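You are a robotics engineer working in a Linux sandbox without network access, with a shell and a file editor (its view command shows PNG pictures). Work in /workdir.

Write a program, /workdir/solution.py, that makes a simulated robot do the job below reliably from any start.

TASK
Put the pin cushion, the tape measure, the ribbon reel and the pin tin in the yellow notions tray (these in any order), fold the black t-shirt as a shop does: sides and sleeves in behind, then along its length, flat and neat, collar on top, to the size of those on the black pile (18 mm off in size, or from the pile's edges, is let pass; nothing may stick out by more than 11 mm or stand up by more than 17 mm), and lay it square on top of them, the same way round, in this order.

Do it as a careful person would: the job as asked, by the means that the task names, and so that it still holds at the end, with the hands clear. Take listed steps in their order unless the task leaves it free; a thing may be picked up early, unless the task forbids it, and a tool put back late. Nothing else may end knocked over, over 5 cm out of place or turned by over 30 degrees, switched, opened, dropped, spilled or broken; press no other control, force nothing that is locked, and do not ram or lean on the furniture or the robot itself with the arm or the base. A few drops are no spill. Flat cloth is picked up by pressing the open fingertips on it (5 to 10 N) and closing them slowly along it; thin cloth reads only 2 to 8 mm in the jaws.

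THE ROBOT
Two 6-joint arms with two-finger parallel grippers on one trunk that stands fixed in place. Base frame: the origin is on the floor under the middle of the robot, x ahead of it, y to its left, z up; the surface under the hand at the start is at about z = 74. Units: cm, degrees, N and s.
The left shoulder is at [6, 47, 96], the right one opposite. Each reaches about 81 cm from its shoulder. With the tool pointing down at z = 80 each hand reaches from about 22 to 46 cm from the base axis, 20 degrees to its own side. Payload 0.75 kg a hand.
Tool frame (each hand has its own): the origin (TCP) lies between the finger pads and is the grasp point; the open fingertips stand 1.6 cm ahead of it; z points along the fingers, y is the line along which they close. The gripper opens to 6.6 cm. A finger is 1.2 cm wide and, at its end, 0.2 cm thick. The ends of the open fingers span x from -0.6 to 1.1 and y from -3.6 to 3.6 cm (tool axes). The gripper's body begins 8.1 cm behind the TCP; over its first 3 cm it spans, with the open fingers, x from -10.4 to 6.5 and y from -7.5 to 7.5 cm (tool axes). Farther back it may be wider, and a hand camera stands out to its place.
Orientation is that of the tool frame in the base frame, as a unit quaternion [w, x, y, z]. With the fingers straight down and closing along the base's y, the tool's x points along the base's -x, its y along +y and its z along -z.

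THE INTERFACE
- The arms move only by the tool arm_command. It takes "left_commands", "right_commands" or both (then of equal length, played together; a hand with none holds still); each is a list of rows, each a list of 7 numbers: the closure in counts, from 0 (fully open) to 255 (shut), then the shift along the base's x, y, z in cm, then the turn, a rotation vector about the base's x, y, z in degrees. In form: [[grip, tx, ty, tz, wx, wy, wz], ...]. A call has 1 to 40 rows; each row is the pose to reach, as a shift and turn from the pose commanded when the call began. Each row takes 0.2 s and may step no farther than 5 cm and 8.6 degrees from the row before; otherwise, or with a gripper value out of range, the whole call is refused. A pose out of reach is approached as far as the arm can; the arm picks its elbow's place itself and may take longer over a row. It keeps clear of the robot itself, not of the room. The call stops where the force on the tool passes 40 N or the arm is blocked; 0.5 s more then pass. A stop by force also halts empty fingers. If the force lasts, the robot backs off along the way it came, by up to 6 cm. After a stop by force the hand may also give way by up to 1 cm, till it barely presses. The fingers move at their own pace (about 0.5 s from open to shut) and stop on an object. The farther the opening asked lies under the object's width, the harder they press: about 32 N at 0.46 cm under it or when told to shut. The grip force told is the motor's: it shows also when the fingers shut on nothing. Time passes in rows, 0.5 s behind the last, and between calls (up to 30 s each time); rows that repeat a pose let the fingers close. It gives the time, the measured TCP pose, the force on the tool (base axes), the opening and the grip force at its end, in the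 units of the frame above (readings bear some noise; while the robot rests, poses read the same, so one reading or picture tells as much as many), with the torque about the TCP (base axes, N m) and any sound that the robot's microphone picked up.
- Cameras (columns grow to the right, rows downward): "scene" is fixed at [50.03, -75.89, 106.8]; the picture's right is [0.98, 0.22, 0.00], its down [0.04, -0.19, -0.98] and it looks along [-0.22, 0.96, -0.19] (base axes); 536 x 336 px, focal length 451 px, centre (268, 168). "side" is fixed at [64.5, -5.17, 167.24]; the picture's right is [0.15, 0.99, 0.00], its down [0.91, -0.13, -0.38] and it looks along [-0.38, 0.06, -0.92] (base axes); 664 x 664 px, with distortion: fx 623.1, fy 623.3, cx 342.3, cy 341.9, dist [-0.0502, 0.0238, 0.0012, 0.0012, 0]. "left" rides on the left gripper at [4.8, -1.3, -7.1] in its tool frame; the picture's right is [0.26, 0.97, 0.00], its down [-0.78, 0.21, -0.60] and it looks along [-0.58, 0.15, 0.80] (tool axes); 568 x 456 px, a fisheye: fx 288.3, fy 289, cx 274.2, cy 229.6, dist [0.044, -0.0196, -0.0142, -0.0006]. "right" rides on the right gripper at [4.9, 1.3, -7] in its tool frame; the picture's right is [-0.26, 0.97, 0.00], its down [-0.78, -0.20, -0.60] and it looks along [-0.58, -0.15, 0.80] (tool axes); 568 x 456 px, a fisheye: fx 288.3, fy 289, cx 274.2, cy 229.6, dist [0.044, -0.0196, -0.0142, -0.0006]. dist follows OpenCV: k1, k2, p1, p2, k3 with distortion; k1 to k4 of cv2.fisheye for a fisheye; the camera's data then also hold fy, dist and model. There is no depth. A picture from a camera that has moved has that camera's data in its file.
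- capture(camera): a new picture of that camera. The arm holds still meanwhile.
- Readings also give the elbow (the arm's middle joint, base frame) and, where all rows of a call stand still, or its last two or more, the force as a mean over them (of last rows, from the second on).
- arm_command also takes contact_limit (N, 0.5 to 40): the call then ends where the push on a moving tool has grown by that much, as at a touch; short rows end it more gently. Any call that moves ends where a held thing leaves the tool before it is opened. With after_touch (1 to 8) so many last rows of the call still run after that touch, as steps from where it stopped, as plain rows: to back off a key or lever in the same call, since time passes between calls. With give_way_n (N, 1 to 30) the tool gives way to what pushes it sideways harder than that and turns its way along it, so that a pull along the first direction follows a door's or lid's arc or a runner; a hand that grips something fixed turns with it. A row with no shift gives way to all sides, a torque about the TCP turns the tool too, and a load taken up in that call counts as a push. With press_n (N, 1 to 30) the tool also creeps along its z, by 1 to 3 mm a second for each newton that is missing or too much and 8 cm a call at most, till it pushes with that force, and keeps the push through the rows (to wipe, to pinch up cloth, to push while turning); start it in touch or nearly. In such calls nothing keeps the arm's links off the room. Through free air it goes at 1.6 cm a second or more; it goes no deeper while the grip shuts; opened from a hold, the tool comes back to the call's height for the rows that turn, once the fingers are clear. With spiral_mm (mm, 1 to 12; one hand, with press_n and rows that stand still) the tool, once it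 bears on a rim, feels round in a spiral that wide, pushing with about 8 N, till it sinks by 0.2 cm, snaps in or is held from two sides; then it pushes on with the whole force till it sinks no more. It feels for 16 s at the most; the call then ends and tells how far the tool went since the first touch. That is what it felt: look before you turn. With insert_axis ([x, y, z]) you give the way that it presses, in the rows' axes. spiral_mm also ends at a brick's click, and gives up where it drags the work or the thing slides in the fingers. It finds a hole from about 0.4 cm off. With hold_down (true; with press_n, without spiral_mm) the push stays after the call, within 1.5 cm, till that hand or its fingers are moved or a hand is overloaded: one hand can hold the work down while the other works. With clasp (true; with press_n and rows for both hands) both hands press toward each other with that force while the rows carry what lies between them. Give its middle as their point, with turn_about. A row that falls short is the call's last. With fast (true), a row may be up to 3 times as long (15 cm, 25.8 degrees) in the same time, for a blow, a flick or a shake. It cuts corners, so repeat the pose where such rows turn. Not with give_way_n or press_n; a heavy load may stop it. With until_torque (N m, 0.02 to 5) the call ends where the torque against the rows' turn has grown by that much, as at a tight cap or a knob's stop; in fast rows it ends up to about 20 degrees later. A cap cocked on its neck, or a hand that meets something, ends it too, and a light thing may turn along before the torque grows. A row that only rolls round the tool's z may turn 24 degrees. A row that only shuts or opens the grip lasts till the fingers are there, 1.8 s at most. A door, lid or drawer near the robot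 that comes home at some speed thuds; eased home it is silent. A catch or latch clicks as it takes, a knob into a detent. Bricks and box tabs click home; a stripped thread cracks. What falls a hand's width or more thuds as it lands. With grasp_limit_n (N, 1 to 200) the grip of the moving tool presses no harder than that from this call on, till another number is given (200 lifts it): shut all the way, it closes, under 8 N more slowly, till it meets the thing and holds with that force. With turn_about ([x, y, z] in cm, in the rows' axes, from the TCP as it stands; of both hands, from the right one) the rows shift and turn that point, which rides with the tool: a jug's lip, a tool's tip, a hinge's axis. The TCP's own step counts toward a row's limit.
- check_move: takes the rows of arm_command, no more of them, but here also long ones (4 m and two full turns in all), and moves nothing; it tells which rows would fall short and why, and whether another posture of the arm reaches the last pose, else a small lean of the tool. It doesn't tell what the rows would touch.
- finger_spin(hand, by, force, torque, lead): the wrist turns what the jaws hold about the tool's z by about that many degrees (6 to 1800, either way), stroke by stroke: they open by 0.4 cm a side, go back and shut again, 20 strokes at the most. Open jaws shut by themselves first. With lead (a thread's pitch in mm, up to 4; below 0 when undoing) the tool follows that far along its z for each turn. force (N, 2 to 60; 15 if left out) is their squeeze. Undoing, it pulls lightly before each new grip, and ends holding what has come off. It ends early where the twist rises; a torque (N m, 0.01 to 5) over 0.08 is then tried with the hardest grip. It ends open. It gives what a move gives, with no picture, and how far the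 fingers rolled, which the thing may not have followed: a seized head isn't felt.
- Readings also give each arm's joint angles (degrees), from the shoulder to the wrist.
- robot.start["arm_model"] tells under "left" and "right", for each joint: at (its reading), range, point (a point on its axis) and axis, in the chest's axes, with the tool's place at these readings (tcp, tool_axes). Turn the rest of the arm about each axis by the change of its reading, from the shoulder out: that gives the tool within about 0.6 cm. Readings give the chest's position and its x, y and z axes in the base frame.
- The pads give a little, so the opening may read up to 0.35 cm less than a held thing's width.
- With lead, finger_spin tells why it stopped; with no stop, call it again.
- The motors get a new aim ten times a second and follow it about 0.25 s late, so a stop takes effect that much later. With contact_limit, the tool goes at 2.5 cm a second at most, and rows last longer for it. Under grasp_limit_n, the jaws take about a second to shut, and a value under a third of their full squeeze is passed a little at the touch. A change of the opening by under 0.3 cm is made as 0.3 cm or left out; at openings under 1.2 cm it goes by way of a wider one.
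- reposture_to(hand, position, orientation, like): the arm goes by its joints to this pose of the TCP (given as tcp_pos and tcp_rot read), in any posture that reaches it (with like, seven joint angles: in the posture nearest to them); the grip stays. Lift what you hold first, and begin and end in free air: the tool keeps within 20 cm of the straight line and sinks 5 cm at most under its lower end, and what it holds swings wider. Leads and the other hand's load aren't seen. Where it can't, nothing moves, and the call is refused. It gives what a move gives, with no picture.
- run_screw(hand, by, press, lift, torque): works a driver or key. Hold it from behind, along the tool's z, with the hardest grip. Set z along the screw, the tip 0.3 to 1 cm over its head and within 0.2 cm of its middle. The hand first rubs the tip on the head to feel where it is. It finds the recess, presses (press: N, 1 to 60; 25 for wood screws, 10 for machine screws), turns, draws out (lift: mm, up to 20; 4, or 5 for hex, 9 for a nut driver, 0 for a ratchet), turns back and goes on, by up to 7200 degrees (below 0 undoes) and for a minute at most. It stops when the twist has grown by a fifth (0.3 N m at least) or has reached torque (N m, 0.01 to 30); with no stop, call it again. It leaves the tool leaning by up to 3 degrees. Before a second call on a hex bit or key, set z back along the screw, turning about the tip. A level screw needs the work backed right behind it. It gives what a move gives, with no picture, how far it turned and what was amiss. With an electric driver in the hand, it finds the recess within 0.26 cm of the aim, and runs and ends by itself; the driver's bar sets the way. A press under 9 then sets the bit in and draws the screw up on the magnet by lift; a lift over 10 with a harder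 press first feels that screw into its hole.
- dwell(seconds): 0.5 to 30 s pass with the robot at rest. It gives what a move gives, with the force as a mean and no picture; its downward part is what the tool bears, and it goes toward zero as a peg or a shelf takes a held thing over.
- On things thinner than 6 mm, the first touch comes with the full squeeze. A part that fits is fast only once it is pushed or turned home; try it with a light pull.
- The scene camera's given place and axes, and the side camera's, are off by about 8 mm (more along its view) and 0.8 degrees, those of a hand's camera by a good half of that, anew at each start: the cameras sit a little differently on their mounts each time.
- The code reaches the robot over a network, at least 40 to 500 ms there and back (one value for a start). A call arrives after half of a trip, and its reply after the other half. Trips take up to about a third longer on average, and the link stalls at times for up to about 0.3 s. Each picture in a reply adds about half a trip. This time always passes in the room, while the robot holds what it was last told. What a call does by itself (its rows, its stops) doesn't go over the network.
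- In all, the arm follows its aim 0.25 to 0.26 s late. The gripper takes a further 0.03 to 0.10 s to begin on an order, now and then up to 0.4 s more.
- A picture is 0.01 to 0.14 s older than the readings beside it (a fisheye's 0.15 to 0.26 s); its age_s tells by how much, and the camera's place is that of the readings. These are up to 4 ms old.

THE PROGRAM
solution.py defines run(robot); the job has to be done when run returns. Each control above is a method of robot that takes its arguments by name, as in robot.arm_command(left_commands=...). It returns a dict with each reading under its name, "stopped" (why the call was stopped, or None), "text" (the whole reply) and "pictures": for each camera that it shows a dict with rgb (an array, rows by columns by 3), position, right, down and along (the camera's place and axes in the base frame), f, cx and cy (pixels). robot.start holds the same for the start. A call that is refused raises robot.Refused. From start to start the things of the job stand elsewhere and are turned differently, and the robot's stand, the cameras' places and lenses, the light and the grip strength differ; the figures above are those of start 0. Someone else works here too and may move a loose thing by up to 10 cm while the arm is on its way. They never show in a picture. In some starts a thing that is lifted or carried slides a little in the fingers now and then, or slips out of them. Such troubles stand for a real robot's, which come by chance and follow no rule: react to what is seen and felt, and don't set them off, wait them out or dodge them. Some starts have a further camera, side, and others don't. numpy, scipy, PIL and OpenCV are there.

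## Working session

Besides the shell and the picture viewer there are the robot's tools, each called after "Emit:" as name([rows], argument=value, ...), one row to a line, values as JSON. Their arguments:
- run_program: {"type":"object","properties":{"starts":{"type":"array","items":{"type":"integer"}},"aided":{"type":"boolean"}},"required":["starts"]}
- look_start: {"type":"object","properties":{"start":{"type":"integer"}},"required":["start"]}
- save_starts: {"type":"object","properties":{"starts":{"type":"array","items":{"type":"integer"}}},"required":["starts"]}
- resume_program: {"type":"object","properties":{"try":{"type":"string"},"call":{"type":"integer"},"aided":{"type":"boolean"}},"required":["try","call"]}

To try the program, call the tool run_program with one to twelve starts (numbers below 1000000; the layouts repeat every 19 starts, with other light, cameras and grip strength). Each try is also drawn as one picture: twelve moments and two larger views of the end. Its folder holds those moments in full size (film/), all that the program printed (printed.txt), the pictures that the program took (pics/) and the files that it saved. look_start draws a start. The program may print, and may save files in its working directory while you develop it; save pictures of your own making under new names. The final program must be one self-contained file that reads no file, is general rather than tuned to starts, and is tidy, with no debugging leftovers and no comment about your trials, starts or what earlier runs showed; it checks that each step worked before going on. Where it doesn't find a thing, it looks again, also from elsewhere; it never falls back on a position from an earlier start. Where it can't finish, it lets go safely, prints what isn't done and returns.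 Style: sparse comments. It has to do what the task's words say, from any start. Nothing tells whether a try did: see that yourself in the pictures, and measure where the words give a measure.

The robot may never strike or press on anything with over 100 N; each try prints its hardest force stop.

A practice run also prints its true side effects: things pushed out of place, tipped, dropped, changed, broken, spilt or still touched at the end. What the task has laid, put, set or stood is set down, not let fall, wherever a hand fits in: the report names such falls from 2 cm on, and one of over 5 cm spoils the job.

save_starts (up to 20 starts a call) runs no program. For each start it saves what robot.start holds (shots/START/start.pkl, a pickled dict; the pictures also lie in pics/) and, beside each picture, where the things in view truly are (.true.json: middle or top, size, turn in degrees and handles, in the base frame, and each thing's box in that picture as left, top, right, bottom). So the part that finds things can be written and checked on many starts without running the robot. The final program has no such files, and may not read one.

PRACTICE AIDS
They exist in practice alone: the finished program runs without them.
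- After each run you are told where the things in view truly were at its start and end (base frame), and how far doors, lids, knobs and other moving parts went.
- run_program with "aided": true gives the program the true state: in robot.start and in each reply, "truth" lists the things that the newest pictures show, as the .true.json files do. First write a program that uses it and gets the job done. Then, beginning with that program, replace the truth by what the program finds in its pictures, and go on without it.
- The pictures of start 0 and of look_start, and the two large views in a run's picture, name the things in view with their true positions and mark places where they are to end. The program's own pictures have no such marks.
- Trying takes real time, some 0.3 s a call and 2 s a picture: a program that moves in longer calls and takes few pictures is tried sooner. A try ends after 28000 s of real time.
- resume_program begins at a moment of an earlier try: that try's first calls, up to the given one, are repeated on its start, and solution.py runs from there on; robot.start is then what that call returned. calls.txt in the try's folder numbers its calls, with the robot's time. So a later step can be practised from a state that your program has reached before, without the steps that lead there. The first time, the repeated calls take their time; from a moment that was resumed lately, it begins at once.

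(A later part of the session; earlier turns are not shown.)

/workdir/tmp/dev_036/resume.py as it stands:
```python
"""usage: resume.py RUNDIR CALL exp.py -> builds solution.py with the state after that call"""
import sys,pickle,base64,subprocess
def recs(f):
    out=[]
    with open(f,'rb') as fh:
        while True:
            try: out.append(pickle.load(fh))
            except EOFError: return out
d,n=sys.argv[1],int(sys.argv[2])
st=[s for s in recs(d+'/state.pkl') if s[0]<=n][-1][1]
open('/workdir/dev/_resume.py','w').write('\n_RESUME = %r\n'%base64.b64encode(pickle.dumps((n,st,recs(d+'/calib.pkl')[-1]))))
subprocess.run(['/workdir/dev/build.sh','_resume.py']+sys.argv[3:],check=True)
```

```bash
cd /workdir; cat dev/d_a_pile.py dev/d_spread.py dev/f_main.py
```

```text
# ---------------------------------------------------------------- the pile

SLAB, RIM, GYRATION = 2.07, 1.2, 10.2
SQUARE = np.array([[1, 1], [1, -1], [-1, -1], [-1, 1]])


def outline(chart, mask):
    contour = max(cv2.findContours(mask.astype(np.uint8), cv2.RETR_EXTERNAL, cv2.CHAIN_APPROX_NONE)[0], key=len)
    return chart.xy[contour[:, 0, 1], contour[:, 0, 0]]


def long_axis(points):
    return heading(np.linalg.eigh(np.cov(points.T))[1][:, -1])


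def fit_rectangle(layers, pose, size, give):
    """Pose (x, y, heading) and size of the rectangle that the nearest of each point's layers lies on."""
    def misses(v):
        off = off_square(layers, v[:2], v[2], v[3:] / 2).min(0)
        return np.r_[np.sign(off) * np.sqrt(np.log1p((off / 0.5) ** 2)), (v[3:] - size) / give]

    v = least_squares(misses, np.r_[pose, size], max_nfev=40).x
    return v[:3], v[3:]


def pushed(pose, size, face, lever, slant, travel, opening=JAWS):
    """The pile's pose, and the fingers' place and heading, after a push that far right of a face's middle."""
    half = np.where(face % 2, size[1], size[0]) / 2 + RIM
    turn = np.degrees(travel * (lever * np.cos(np.radians(slant)) - half * np.sin(np.radians(slant))) / GYRATION ** 2)
    way = pose[..., 2] + 90 * face + turn
    middle = pose[..., :2] + (travel * np.sinc(turn / 360))[..., None] * along(way + slant - turn / 2)
    lever = np.clip(lever, opening / 2 - 7.9, 7.9 - opening / 2)
    fingers = middle - half[..., None] * along(way) - lever[..., None] * along(way + 90)
    return np.concatenate([middle, (pose[..., 2] + turn)[..., None]], -1), fingers, way


def strain(hand, fingers, way):
    """The price of a push in a heading: some where the fingers have to lean, much where they cannot get to."""
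    offset = fingers - SHOULDER[hand][:2]
    reach = np.linalg.norm(offset, axis=-1)
    limit = 61.5 + np.clip(4.5 + 13 * (offset * along(way)).sum(-1) / reach, 0, 4.5)
    return 0.12 * np.maximum(reach - 59.5, 0) + 0.4 * np.maximum(np.maximum(reach - limit, 29.5 - fingers[..., 0]), 0) ** 2


class Pile:
    """The pile is beyond the left hand's reach, so it is slid to where both hands can lay the shirt on it, and back."""

    def __init__(self, arms, eyes, near, pose):
        self.arms, self.eyes, self.near = arms, eyes, near
        self.pose, self.size, self.height = np.array(pose, float), np.array([22.6, 20.2]), 3 * SLAB
        self.home, self.mark, self.beside, self.overhang = None, None, None, 0.0

    def corners(self):
        return self.pose[:2] + turned(SQUARE * self.size / 2, self.pose[2])

    def sight(self):
        """From a picture from above: the pile's outline and its print, and a function that places such points at a height."""
        yaw = radial("right", self.pose) - 10
        picture, = self.eyes.look({"right": (at(self.pose[:2] - 7 * along(yaw), TABLE + 37), tool(yaw, -6))})
        chart = Chart.around(self.pose, 32, 0.2)
        colour, seen = picture.top(chart, TABLE)
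        seen &= chart.x > self.near + 0.5
        if self.beside:
            seen &= off_square(chart.xy, *self.beside, np.array([14, 12.5])) > 1.5
        blobs = chart.blobs(chart.grown(chart.grown(ndimage.binary_fill_holes(dark(colour) | ~seen) & seen, -1.5), 1.5), 150)
        if not blobs:
            raise Trouble("the pile is not to be seen")
        blob = min(blobs, key=lambda b: norm(chart.xy[b].mean(0) - self.pose[:2]))
        edge = outline(chart, blob)
        foot, high = picture.place[:2], picture.place[2] - TABLE
        return (edge[chart.sample(chart.grown(seen, -1.0), edge) > 0.5], chart.xy[chart.grown(blob, -1.5) & seen & ~dark(colour)],
                lambda points, z: foot + (points - foot) * (1 - z / high))

    def measure(self):
        """Fits the pile's box to its outline, and notes the place and the axis of the print on top."""
        for _ in range(3):
            before = self.pose
            edge, patch, raised = self.sight()
            layers = np.array([raised(edge, z) for z in (1.0, self.height / 2, self.height - 0.8)])
            middle, _, yaw = cv2.minAreaRect(layers[1].astype(np.float32))
            axis = before[2] + wrap(long_axis(patch) - before[2], 180) if len(patch) > 200 else before[2]
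            guess = np.r_[middle, axis + wrap(yaw - axis, 90)]
            self.pose, size = fit_rectangle(layers, guess, self.size + self.overhang, 0.4 if self.home is None else 0.02)
            self.size = size - self.overhang
            if norm(self.pose[:2] - before[:2]) < 4:
                break
        self.print = np.r_[raised(patch, self.height).mean(0), axis] if len(patch) > 200 else None

    def find(self):
        """Measures the pile where it stands; the print lies toward the fold, away from the collar."""
        self.measure()
        if self.print is not None:
            if (self.print[:2] - self.pose[:2]) @ along(self.pose[2]) > 0:
                self.pose[2] = wrap(self.pose[2] + 180)
            self.mark = np.r_[turned(self.print[:2] - self.pose[:2], -self.pose[2]), wrap(self.print[2] - self.pose[2], 180)]
        self.home = self.pose.copy()

    def top(self):
        """The pose of the top shirt, told by its print."""
        if self.mark is None or self.print is None:
            return self.pose
        yaw = self.pose[2] + np.clip(wrap(self.print[2] - self.mark[2] - self.pose[2], 180), -6, 6)
        return np.r_[self.pose[:2] + np.clip(self.print[:2] - turned(self.mark[:2], yaw) - self.pose[:2], -1.5, 1.5), yaw]

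    def options(self, poses, pushes, goal):
        """For each pose and push: the pose that it leads to, its price, and the hand that makes it."""
        face, lever, slant, travel = pushes.T
        strains = np.zeros((2, len(poses), len(pushes)))
        for share in (0, 0.5, 1):
            ends, fingers, way = pushed(poses[:, None], self.size, face, lever, slant, share * travel)
            strains = np.maximum(strains, [strain(h, fingers - 2 * (share == 0) * along(way), way) for h in HANDS])
        astray = (ends[..., 0] < min(self.near + 14, goal[0] - 2)) | (ends[..., 1] > max(goal[1], self.pose[1]) + 3)
        astray |= ends[..., 1] < min(goal[1], self.pose[1]) - 5
        price = 1 + (0.015 + 0.0005 * abs(slant)) * travel + ((ends[..., 2] - poses[:, 2:]) / 100) ** 2 + strains.min(0)
        price += 0.06 * np.maximum(ends[..., 0] - goal[0] - 5, 0) + 50 * astray
        return ends, price, 1 - strains[::-1].argmin(0)

    def plan(self, goal, leeway):
        """The first push (hand, face, lever, slant, travel) on the cheapest way to a pose; None if no push is worth making."""
        def left_over(poses):
            return 1.5 * ((wrap(poses - goal) / leeway) ** 2).sum(-1)

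        cell = leeway / 2
        travels = cell[0] * np.array([1, 2, 3, 4.5, 6, 8, 10.5, 14])
        pushes = np.array(list(product(range(4), np.linspace(-6.9, 6.9, 7), (-14, 0, 14), travels)))
        pushes = pushes[abs(pushed(np.zeros(3), self.size, *pushes.T)[0][:, 2]) < 75]
        poses, costs, firsts = self.pose[None], np.zeros(1), np.zeros((1, 0))
        best, least, visited = None, left_over(self.pose), []
        for depth in range(9):
            ends, price, hands = self.options(poses, pushes, goal)
            firsts = np.repeat(firsts, len(pushes), 0) if depth else np.c_[hands[0], pushes]
            poses, costs = ends.reshape(-1, 3), (costs[:, None] + price).ravel()
            total = costs + left_over(poses)
            if total.min() < least:
                best, least = firsts[total.argmin()], total.min()
            keep = np.flatnonzero((costs + 1 < least) & (costs < costs.min() + 4))
            keep = keep[np.argsort(costs[keep])]
            cells, cheapest = np.unique(np.round(wrap(poses[keep] - goal) / cell) @ [1, 1e3, 1e6], return_index=True)
            keep = keep[cheapest[~np.isin(cells, visited)]]
            keep, visited = keep[np.argsort(total[keep])[:2500]], np.r_[visited, cells]
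            if not len(keep):
                break
            poses, costs, firsts = poses[keep], costs[keep], firsts[keep]
        return None if best is None else (HANDS[int(best[0])], *best[1:])

    def push(self, hand, face, lever, slant, travel):
        """Pushes with the flanks of both open fingers, tips below the lowest shirt's rim, which also keeps the shirts in line."""
        arms = self.arms
        opening = JAWS
        for _ in range(2):
            ends, fingers, ways = pushed(self.pose, self.size, face, lever, slant, np.linspace(0, travel, 9), opening)
            fingers, ways = np.vstack([fingers[0] - 3 * along(ways[0]), fingers]), np.r_[ways[0], ways]
            flip = 180 * (abs(wrap(ways[5] - radial(hand, fingers[5]))) > 110)
            rots = [leaning(hand, at(xy, TABLE), tool(way + flip, 17, way)) for xy, way in zip(fingers, ways)]
            slopes = np.abs([rot.as_matrix()[2, :2] for rot in rots])
            opening = min(opening, 0.45 / (slopes[:, 1].max() + 1e-6))
        path = [(at(xy, TABLE + 0.2 + slope @ [0.9, opening / 2]), rot, counts(opening)) for xy, rot, slope in zip(fingers, rots, slopes)]
        start, rot, _ = path[0]
        if arms.move({hand: [(at(start, TABLE + 18), rot, counts(opening)), (start + 3 * UP, rot, None), path[0]]}):
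            arms.move({hand: path[1:]}, step=1.4, turn=4, rest=1)
        got = int(np.linalg.norm(fingers - arms.tip(hand)[:2], axis=1).argmin())
        self.last = arms.tip(hand), ways[got], opening
        end = arms.aim[hand][0] - at(2.5 * along(ways[got]), -0.3)
        arms.move({hand: [(end, None, None), (at(end, TABLE + 17), None, None)]})
        if hand == "left":
            arms.rest(hand)
        self.pose = ends[max(got - 1, 0)]
        self.measure()

    def slide(self, goal, leeway):
        """Pushes the pile to a pose; returns how many times the leeway is left."""
        for _ in range(14):
            push = self.plan(goal, leeway)
            if push is None:
                break
            self.push(*push)
        return norm(wrap(self.pose - goal) / leeway)

    def fetch(self):
        """Brings the pile before the robot, turned so that the shirt can be laid on it away from the robot."""
        self.find()
        if self.slide(np.array([max(self.near + 15, 45), -18.5, -156]), np.array([3, 2.5, 11])) > 2.2:
            raise Trouble("the pile could not be slid within reach")

    def put_back(self):
        if self.home is not None:
            self.measure()
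            self.slide(self.home, np.array([4, 4, 16]))
            if self.slide(self.home, np.array([0.9, 0.9, 3.5])) > 5:
                raise Trouble("the pile could not be slid back to its place")
            self.home = None


# ---------------------------------------------------------------- spreading the shirt out

LENGTH, HALF = 48.5, 17.2
SHAPE = np.array([[-1.3, 0], [-1, 3], [0, 5.2], [-5.5, 17.5], [-9, 24.5], [-18.5, 21.5], [-19.5, HALF], [-LENGTH, HALF]])


class Spreader(Cloth):
    """Works the shirt from any heap to lying flat, face down, with its hem toward the robot."""

    def trail(self, hand):
        """Lets the shirt hang from one hand, then draws it out over the table, so that its lowest point trails last."""
        s, free, arms = SIDE[hand], other(hand), self.arms
        x = max(self.near + 15, 38)
        top = np.array([x, s * (47 - np.sqrt(70 ** 2 - (x - 6) ** 2)), 132])
        end = np.array([x - 8, top[1] + 57 * s, 91])
        self.bear({hand: [(arms.aim[hand][0] + 8 * UP, None, None), (top, tool(radial(hand, top), 60), None), STILL, STILL,
                          (end, tool(radial(hand, end), 15), None)],
                   free: [(arms.aim[free][0] + 8 * UP, None, OPEN), ((x - 10, -38 * s, 104), tool(), None), STILL, STILL,
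                          ((x - 5, -5 * s, 104), tool(), None)]}, [hand], rest=2)
        return unit(top[:2] - end[:2])

    def take_lowest(self, hand, way):
        watch = self.arms.aim[hand]
        for depth in (1.5, 2.5, 4):
            if self.silhouette([self.eyes.picture(hand)]):
                log("LOWEST", hand, self.extreme(way))
                side_shot(self.arms)
                if self.pinch({hand: self.corner(self.extreme(way), depth)}):
                    return
                self.let_go([hand])
                self.arms.go(hand, *watch, OPEN, rest=2)
            else:
                self.arms.go(hand, watch[0] - at(3 * depth * way, -4), rest=2)
        raise Slip("the shirt's lowest point could not be pinched")

    def chain(self, hand):
        """From one hold, the hands take the lowest point in turn, till they have two corners far apart."""
        for _ in range(3):
            self.take_lowest(other(hand), self.trail(hand))
            span, hand = norm(self.arms.tip("left") - self.arms.tip("right")) + 2, other(hand)
            log("SPAN", span)
            if span > 47:
                break
        self.stretch(span, self.near + 3.5, 35)
        self.lays = 0

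    def side_by_side(self, span, yaws, toward, points, shift=0.0, **options):
        """Moves both hands, span apart, through points (x, z, tilt)."""
        self.bear({h: [((x, s * span / 2 + shift, z), tool(yaws[h], tilt, -toward * s), None) for x, z, tilt in points]
                   for h, s in SIDE.items()}, **options)

    def raise_both(self, z):
        self.bear({h: [(at(self.arms.aim[h][0], z), None, None)] for h in HANDS})

    def stretch(self, span, end, drop, shift=0.0):
        """Hangs the shirt between the hands and lays it down toward the robot."""
        end = max(end, 26.5)
        far = min(end + drop + 3, 75 - 0.45 * abs(shift))
        self.raise_both(92)
        self.side_by_side(span, {"left": -50, "right": 50}, 50,
                          [(48, TABLE + drop + 8, 40), (far, TABLE + drop + 4, 50), (end, TABLE + 2, 10)], shift)
        self.let_go(HANDS)

    def span(self, grasped):
        """How far apart the hands can hold what they have just taken from the table."""
        if not grasped:
            self.let_go(HANDS)
            raise Slip("a corner of the shirt could not be pinched")
        return norm(self.arms.aim["left"][0] - self.arms.aim["right"][0]) + 0.6

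    def neighbours(self):
        """If the shirt lies folded along a diagonal: two corners next to each other, and the hand that gets the far one."""
        tips = {h: self.extreme([-0.4, s]) for h, s in SIDE.items()}
        fold = Frame((tips["left"] + tips["right"]) / 2, heading(tips["left"] - tips["right"]) - 90)
        far = self.extreme(along(fold.yaw))
        ahead, left = fold.local(far)
        log("diagonal?", tips, ahead, left)
        hand = "left" if left > 0 else "right"
        if norm(tips["left"] - tips["right"]) > 46 and 19 < ahead < 39 and abs(left) < 22 and distance(hand, far) < 73:
            return {**tips, hand: far}, hand

    def lay_by_neighbours(self, tips, hand):
        """Two sleeves leave the hem far off; the nearer pair of a sleeve and a hem corner leaves it at that hand's side."""
        span = self.span(self.pinch({h: self.corner(tip) for h, tip in tips.items()}))
        if span > 41:
            self.stretch(span, self.near - 1.5, 38)
        else:
            self.stretch(span, max(self.near + 3.5, 31.5), 36, -8 * SIDE[hand])

    def hem(self):
        """Frame in the middle of the hem, heading out of the shirt, and half its length, if the hem lies open."""
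        found = []
        for out in range(0, 360, 15):
            left, right = self.extreme(along(out + 45)), self.extreme(along(out - 45))
            edge, half = Frame((left + right) / 2, heading(left - right) - 90), norm(left - right) / 2
            if abs(half - HALF) < 1.8 and max(left[0], right[0]) > self.near + 1.5:
                missing = 1 - self.covered(edge, (-15, -1.5), (2 - half, half - 2))
                beside = sum(self.covered(edge, (-15, -1.5), side) for side in ((half + 2.5, half + 6), (-half - 6, -half - 2.5)))
                beyond = self.covered(edge, (1.5, 4), (-half, half))
                if missing < 0.06 and beside < 0.1 and beyond < 0.1:
                    found.append((abs(half - HALF) + 10 * (missing + beside + beyond), edge, half))
        log("hem?", [(f[0], f[1].origin, f[1].yaw, f[2]) for f in found[:1] + found[-1:]])
        return min(found, key=lambda f: f[0])[1:] if found else None

    def use_hem(self, edge, half):
        """Lays the shirt by its hem if both corners can be had; else brings them nearer, or takes one of them."""
        ends = [(edge.place(0, s * half), edge.yaw - 135 * s) for s in (1, -1)]
        corners = min((dict(zip(HANDS, pair)) for pair in (ends, ends[::-1])),
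                      key=lambda pair: sum(distance(h, pair[h][0]) ** 2 for h in HANDS))
        reach = {h: distance(h, corners[h][0]) for h in HANDS}
        if all(reach[h] < 68.5 and corners[h][0][0] > max(self.near + 1, 24.5, 0.6 * reach[h] - 11) for h in HANDS):
            self.lay_by_hem(corners)
        elif abs(wrap(edge.yaw)) < 40:
            self.shove(edge, Frame((min(edge.origin[0] - 2, 59), 0), 0), -9, 11)
        else:
            hand = max(HANDS, key=lambda h: corners[h][0][0])
            self.lays += 9 * (not self.pinch({hand: self.corner(corners[hand][0])}))

    def lay_by_hem(self, corners):
        """Hangs the shirt from the corners of its hem and draws it down toward the robot in one sweep."""
        line = heading(corners["left"][0] - corners["right"][0])
        rots = {h: level_tool(h, corners[h][0], line) for h in HANDS}
        span = self.span(self.pegs({h: (*corners[h], rots[h]) for h in HANDS}))
        yaws = {h: np.copysign(90, wrap(yaw_of(rots[h]) + 90 - line)) for h in HANDS}
        self.raise_both(88)
        self.side_by_side(span, yaws, 22, [(48, 125, 60)])
        self.side_by_side(span, yaws, 22, [(71, 124, 80), (69, 116, 72), (50, 97, 45), (30, 77, 10), (24.5, 75.3, 0)], step=4.6, turn=8)
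        self.lay_down(HANDS, 180, 1.5)

    def fit_shape(self):
        """Frame between the collar's tips of a shirt that lies flat, collar away; None if it does not."""
        sheet = Chart(-75, 25, -45, 45, 0.3)
        polygon = (np.vstack([SHAPE, SHAPE[::-1] * [1, -1]]) - sheet.origin)[:, ::-1] / sheet.cell
        inside = cv2.fillPoly(np.zeros(sheet.x.shape, np.uint8), [np.round(polygon).astype(np.int32)], 1)
        depth = sheet.cell * (ndimage.distance_transform_edt(inside) - ndimage.distance_transform_edt(1 - inside))
        edge = outline(self.chart, self.mask)
        edge = edge[(edge[:, 0] > self.near + 1.5) & (self.chart.sample(self.chart.grown(self.seen, -1.0), edge) > 0.5)]
        if self.chart.area(self.mask) < 900:
            return None

        def misses(pose):
            return sheet.sample(depth, Frame(pose, pose[2]).local(edge))

        start = [edge[:, 0].max(), self.chart.y[self.mask].mean(), 0]
        pose = least_squares(misses, start, loss="cauchy", x_scale=[1, 1, 2], max_nfev=40).x
        frame = Frame(pose, pose[2])
        body = np.abs(frame.local(edge)[:, 1]) < HALF + 2
        log("flat?", pose, np.percentile(np.abs(misses(pose)[body]), [50, 90, 100]), self.chart.area(self.print))
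        if np.percentile(np.abs(misses(pose)[body]), 90) < 2 and abs(frame.yaw) < 20:
            return frame

    def take_any(self):
        """Pinches a tip within reach: the one farthest from the shirt's middle, and the next time the one farthest ahead."""
        middle = self.chart.xy[self.mask].mean(0)
        hand = "right" if middle[1] < 3 else "left"
        self.arms.rest(other(hand))
        self.silhouette(self.pictures + [self.eyes.look_at(hand, middle, 38, -10 * SIDE[hand])])
        edge = outline(self.chart, self.mask)
        score = edge[:, 0] if self.takes % 2 else np.linalg.norm(edge - middle, axis=1)
        score = score - 5 * np.maximum(np.linalg.norm(edge - SHOULDER[hand][:2], axis=1) - 68, 0)
        score -= 5 * np.maximum(max(self.near, 25) + 2 - edge[:, 0], 0)
        self.takes += 1
        for depth in (1.5, 4, 7):
            if self.pinch({hand: self.corner(edge[score.argmax()], depth)}):
                return
            self.let_go([hand])

    def advance(self):
        """One step toward the flat lay, chosen by how the shirt lies; returns its frame once it is flat and face down."""
        for hand in HANDS:
            if self.holds(hand):
                return self.chain(hand)
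        self.survey()
        side_shot(self.arms)
        frame = self.fit_shape()
        if frame and self.chart.area(self.print) < 10:
            return frame
        self.lays += 1
        if frame:
            # Face up: with the hands on each other's sides of the shirt, the next lay comes out face down.
            self.pinch({"right": (frame.place(max(self.near + 4, 31) - frame.origin[0], 11), 70)})
        elif self.lays < 7 and (hem := self.hem()):
            self.use_hem(*hem)
        elif self.lays < 3 and (pair := self.neighbours()):
            self.lay_by_neighbours(*pair)
        else:
            self.take_any()


# ---------------------------------------------------------------- the job

def attempt(arms, what, step):
    """Does a step and takes the hands clear; if it fails, says so and returns False."""
    try:
        step()
        return True
    except (Trouble, arms.robot.Refused) as trouble:
        print("Not done: %s (%s)" % (what, trouble))
        return False
    finally:
        arms.withdraw()


def run(robot):
    arms = Arms(robot)
    eyes = Eyes(arms)
    pictures = eyes.calibrate()
    near, left_end = table_edges(pictures)
    notions = Notions(arms, eyes, pictures, near, left_end)
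    shirt = Stacker(arms, eyes, pictures, near, left_end)
    keep(arms=arms, eyes=eyes, notions=notions, cloth=shirt, pile=shirt.pile)
    arms.rest("right")
    if attempt(arms, "putting the notions in the tray, and all that follows", notions.clear_away):
        attempt(arms, "folding the shirt and laying it on the pile", shirt.stack)
        attempt(arms, "putting the pile back", shirt.pile.put_back)
    if attempt(arms, "putting the tray back", notions.put_back_tray):
        attempt(arms, "keeping the notions in the tray", lambda: notions.clear_away(aside=False))
    side_shot(arms)
    side_shot(arms, "scene")
```

```bash
cd /workdir; cat dev/dbg.py dev/exp26.py dev/resume.py dev/build.sh; cat tmp/reach3.py
```

```text
import time as _time, pickle as _pickle
_T0 = _time.time()
_N = [0]
_DATA = []
_TRUTH = {}
_LAST = []
def _fmt(x):
    if isinstance(x, (np.ndarray, float, np.floating)): return np.round(x, 2).tolist()
    if isinstance(x, (tuple, list)): return [_fmt(v) for v in x]
    if isinstance(x, dict): return {k: _fmt(v) for k, v in x.items()}
    return x
def log(*a):
    with open("log.txt", "a") as f:
        print("[%4.0f]" % (_time.time() - _T0), *[_fmt(x) for x in a], file=f)
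def _keep(name, *what):
    with open(name, "ab") as f:
        _pickle.dump(what, f)
_play0 = Arms.play
_STATE = {}
def _snapshot():
    out = {}
    for k, o in _STATE.items():
        out[k] = (type(o).__name__, {a: v for a, v in vars(o).items() if a not in ("robot", "arms", "eyes", "clear", "check", "mask", "print", "pictures", "seen", "fold", "notions", "pile")})
        d = out[k][1]
        if "reply" in d: d["reply"] = {a: v for a, v in d["reply"].items() if a not in ("pictures", "truth", "text", "arm_model")}
        if "chart" in d: c = d["chart"]; d["chart"] = (c.x[0, 0], c.x[-1, 0] + c.cell / 2, c.y[0, 0], c.y[0, -1] + c.cell / 2, c.cell)
    try: _pickle.dumps(out)
    except Exception as e: return log("NOSNAP", e)
    _keep("state.pkl", _N[0], out)
def restore(robot, **classes):
    import base64
    _, name, (n, state, (e, cl)) = min(_pickle.loads(base64.b64decode(_RESUME)), key=lambda r: abs(r[0] - robot.start["time_s"]))
    _LAST.append(name); globals()["WHICH"] = name; _LAST.clear(); log("RESUME", name, robot.start["time_s"], _time.time())
    _N[0] = n
    _keep("calib.pkl", e, cl)
    for k, (cls, d) in state.items():
        o = _STATE[k] = object.__new__(classes.get(k) or globals()[cls])
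        vars(o).update(d)
        if "chart" in d: o.chart = Chart(*d["chart"])
    for k, o in _STATE.items():
        if k != "arms": o.arms = _STATE["arms"]
        if k not in ("arms", "eyes"): o.eyes = _STATE["eyes"]
    _STATE["cloth"].pile = _STATE["pile"]
    vars(_STATE["pile"]).setdefault("overhang", 0.0)
    vars(_STATE["cloth"]).setdefault("lays", 0)
    vars(_STATE["pile"]).setdefault("mark", None)
    _STATE["arms"].robot = robot
    vars(_STATE["arms"]).setdefault("unsure", set(HANDS))
    _STATE["eyes"].clear = {h: cv2.imdecode(np.frombuffer(c, np.uint8), 0) for h, c in cl.items()}
    return _STATE
def keep(**k):
    _STATE.update(k)
    log("table", k["cloth"].near, k["notions"].aside, "pile", k["pile"].pose, "tray", k["notions"].tray)
def _play1(self, rows, options):
    before = dict(self.sent)
    ok = _play0(self, rows, options)
    _N[0] += 1
    for h in rows[-1]:
        p, r = self.aim[h]
        log("#%d t=%.1f" % (_N[0], self.reply["time_s"]), h[0], len(rows), "to", np.round(p, 1), "tilt %d" % np.degrees(np.arccos(min(1, -r.as_matrix()[2, 2]))), "err", np.round(self.tip(h) - p, 1),
            "F", np.round(self.reply[h + "_force"]).astype(int), "w", self.width(h), options or "", self.reply["stopped"] or "", "" if ok else "NOTOK")
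    if not ok or "out of reach" in self.reply["text"] or "sound" in self.reply["text"]:
        log("TEXT", [l for l in self.reply["text"].split("\n") if not l.startswith(("left_", "right_", "chest", "time_s", "left j", "right j"))])
    _keep("moves.pkl", _N[0], before, rows, {k: v for k, v in self.reply.items() if k not in ("pictures", "truth")}, dict(self.sent), dict(self.grip))
    _snapshot()
    return ok
Arms.play = _play1
def _shot1(self, hand):
    reply = self.arms.robot.capture(camera=hand)
    _LAST[:] = reply.get("truth", [])
    _N[0] += 1
    for t in reply.get("truth", []):
        _TRUTH[t["name"]] = t
    t = [x for x in reply.get("truth", []) if x["name"] == "black t-shirt"]
    log("#%d pic" % _N[0], hand, t and {k: t[0].get(k) for k in ("own_corners", "neck", "lies_open", "top_z")} or "")
    _keep("shots.pkl", _N[0], hand, {k: v for k, v in reply["pictures"][hand].items() if k != "rgb"}, self.arms.reading(hand), reply.get("truth"))
    return Picture(reply["pictures"][hand], hand, *self.arms.reading(hand))
Eyes.shot = _shot1
_fit0 = fit_errors
def fit_errors(pictures, clear):
    e, n = _fit0(pictures, clear)
    log("calib", n, e)
    _keep("calib.pkl", e, {h: cv2.imencode(".png", c)[1].tobytes() for h, c in clear.items()})
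    return e, n
def side_shot(arms, cam="side"):
    reply = arms.robot.capture(camera=cam)
    _N[0] += 1
    for t in reply.get("truth", []):
        _TRUTH[t["name"]] = t
    t = [x for x in reply.get("truth", []) if x["name"] == "black t-shirt"]
    log("#%d pic" % _N[0], cam, t and {k: t[0].get(k) for k in ("own_corners", "neck", "lies_open", "top_z")} or "")
_measure0, _push0 = Pile.measure, Pile.push
def _measure1(self):
    p = _measure0(self)
    log("PILE", self.pose, self.size, np.r_[getattr(self, 'last', (0, 0))], [t["centre"][:2] + [t["yaw"] + 90] for t in sorted(_LAST, key=lambda t: t.get("centre", [0] * 3)[2]) if "folded" in t["name"]])
    return p
def _push1(self, *a):
    log("PUSH", a[1:], "expect", pushed(self.pose, self.size, *a[1:])[0])
    _push0(self, *a)
Pile.measure, Pile.push = _measure1, _push1


def run(robot):
    S = restore(robot, cloth=Stacker)
    c, arms, notions = S["cloth"], S["arms"], S["notions"]
    if WHICH.startswith("038"):
        c.pile.print = None
    else:
        c.survey()
        c.fold_lengthwise()
        c.set_aside()
        c.pile.fetch()
    goal = c.lay_on_pile()
    c.on_pile(goal)
    c.pat({"right": [(goal.place(a, b), tool(goal.yaw)) for a, b in ((-8, -5.5), (-8, 5.5), (9.5, -5.5), (9.5, 5.5))]}, TABLE + c.pile.height + 0.3)
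    c.on_pile(goal)
"""usage: resume.py exp.py RUN:CALL ... -> builds solution.py with the states after those calls"""
import sys,pickle,base64,subprocess
def recs(f):
    out=[]
    with open(f,'rb') as fh:
        while True:
            try: out.append(pickle.load(fh))
            except EOFError: return out
states=[]
for a in sys.argv[2:]:
    d,n=a.split(':'); d='/workdir/runs/'+d; n=int(n)
    st=[s for s in recs(d+'/state.pkl') if s[0]<=n][-1][1]
    t=float([l for l in open(d+'/calls.txt') if l.split()[0]==str(n)][0].split()[1])
    states.append((t,a,(n,st,recs(d+'/calib.pkl')[-1])))
    print(a,t)
open('/workdir/dev/_resume.py','w').write('\n_RESUME = %r\n'%base64.b64encode(pickle.dumps(states)))
subprocess.run(['/workdir/dev/build.sh','_resume.py',sys.argv[1]],check=True)
#!/bin/sh
cd /workdir/dev
cat a_motion.py b_vision.py c_notions.py $(ls d_*.py e_*.py f_*.py 2>/dev/null) dbg.py "$@" > ../solution.py
python -m py_compile ../solution.py
import numpy as np
src = "".join(open("dev/"+f).read() for f in ["a_motion.py","b_vision.py","d_a_pile.py","d_cloth.py","d_spread.py","e_fold.py"])
exec(src)
def sideways(h, yaw, tilt, fwd, roll):
    s = SIDE[h]
    return swing(yaw, fwd) * tool(yaw, tilt, yaw - 90 * s) * Rot.from_euler("z", s * roll, degrees=True)
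def show(h, xy, z, yaw, *a):
    rot = sideways(h, yaw, *a)
    p = Posture(h, at(xy, z), rot); l = leaning(h, at(xy, z), rot)
    c = turned(l.apply([-1, 0, 0])[:2], -yaw)
    return "%s sp%5.1f tw%4d pi%4d ro%5d lean%3d dir%4d" % (h[0], p.spare, *p.angles[3:], np.degrees((l * rot.inv()).magnitude()), np.degrees(np.arctan2(l.apply([-1,0,0])[2], c[0])))
for xb, yb, psi in ((40, 18, -10), (43, 17, -10), (46.5, 16, -10)):
    f = Frame((xb, yb), psi)
    print(xb, yb, psi, [show(h, f.place(7.7, s*9), 74, psi, 38, 0, 0) for h, s in SIDE.items()])
    print("   up", [show(h, f.place(-3, s*8), 97, psi, 40, 35, 50) for h, s in SIDE.items()])
for xp, yp, yaw in ((45, -24, 20), (45, -24, 32), (45, -24, 8), (49, -24, 20), (45, -27, 20), (49,-21,20)):
    g = Frame((xp, yp), yaw)
    print(xp, yp, yaw, [show(h, g.place(11, s*8), 102, yaw, 42, 40, 55) for h, s in SIDE.items()])
    print("     ", [show(h, g.place(-8, s*8), 81.5, yaw, 50, 25, 140) for h, s in SIDE.items()])
```

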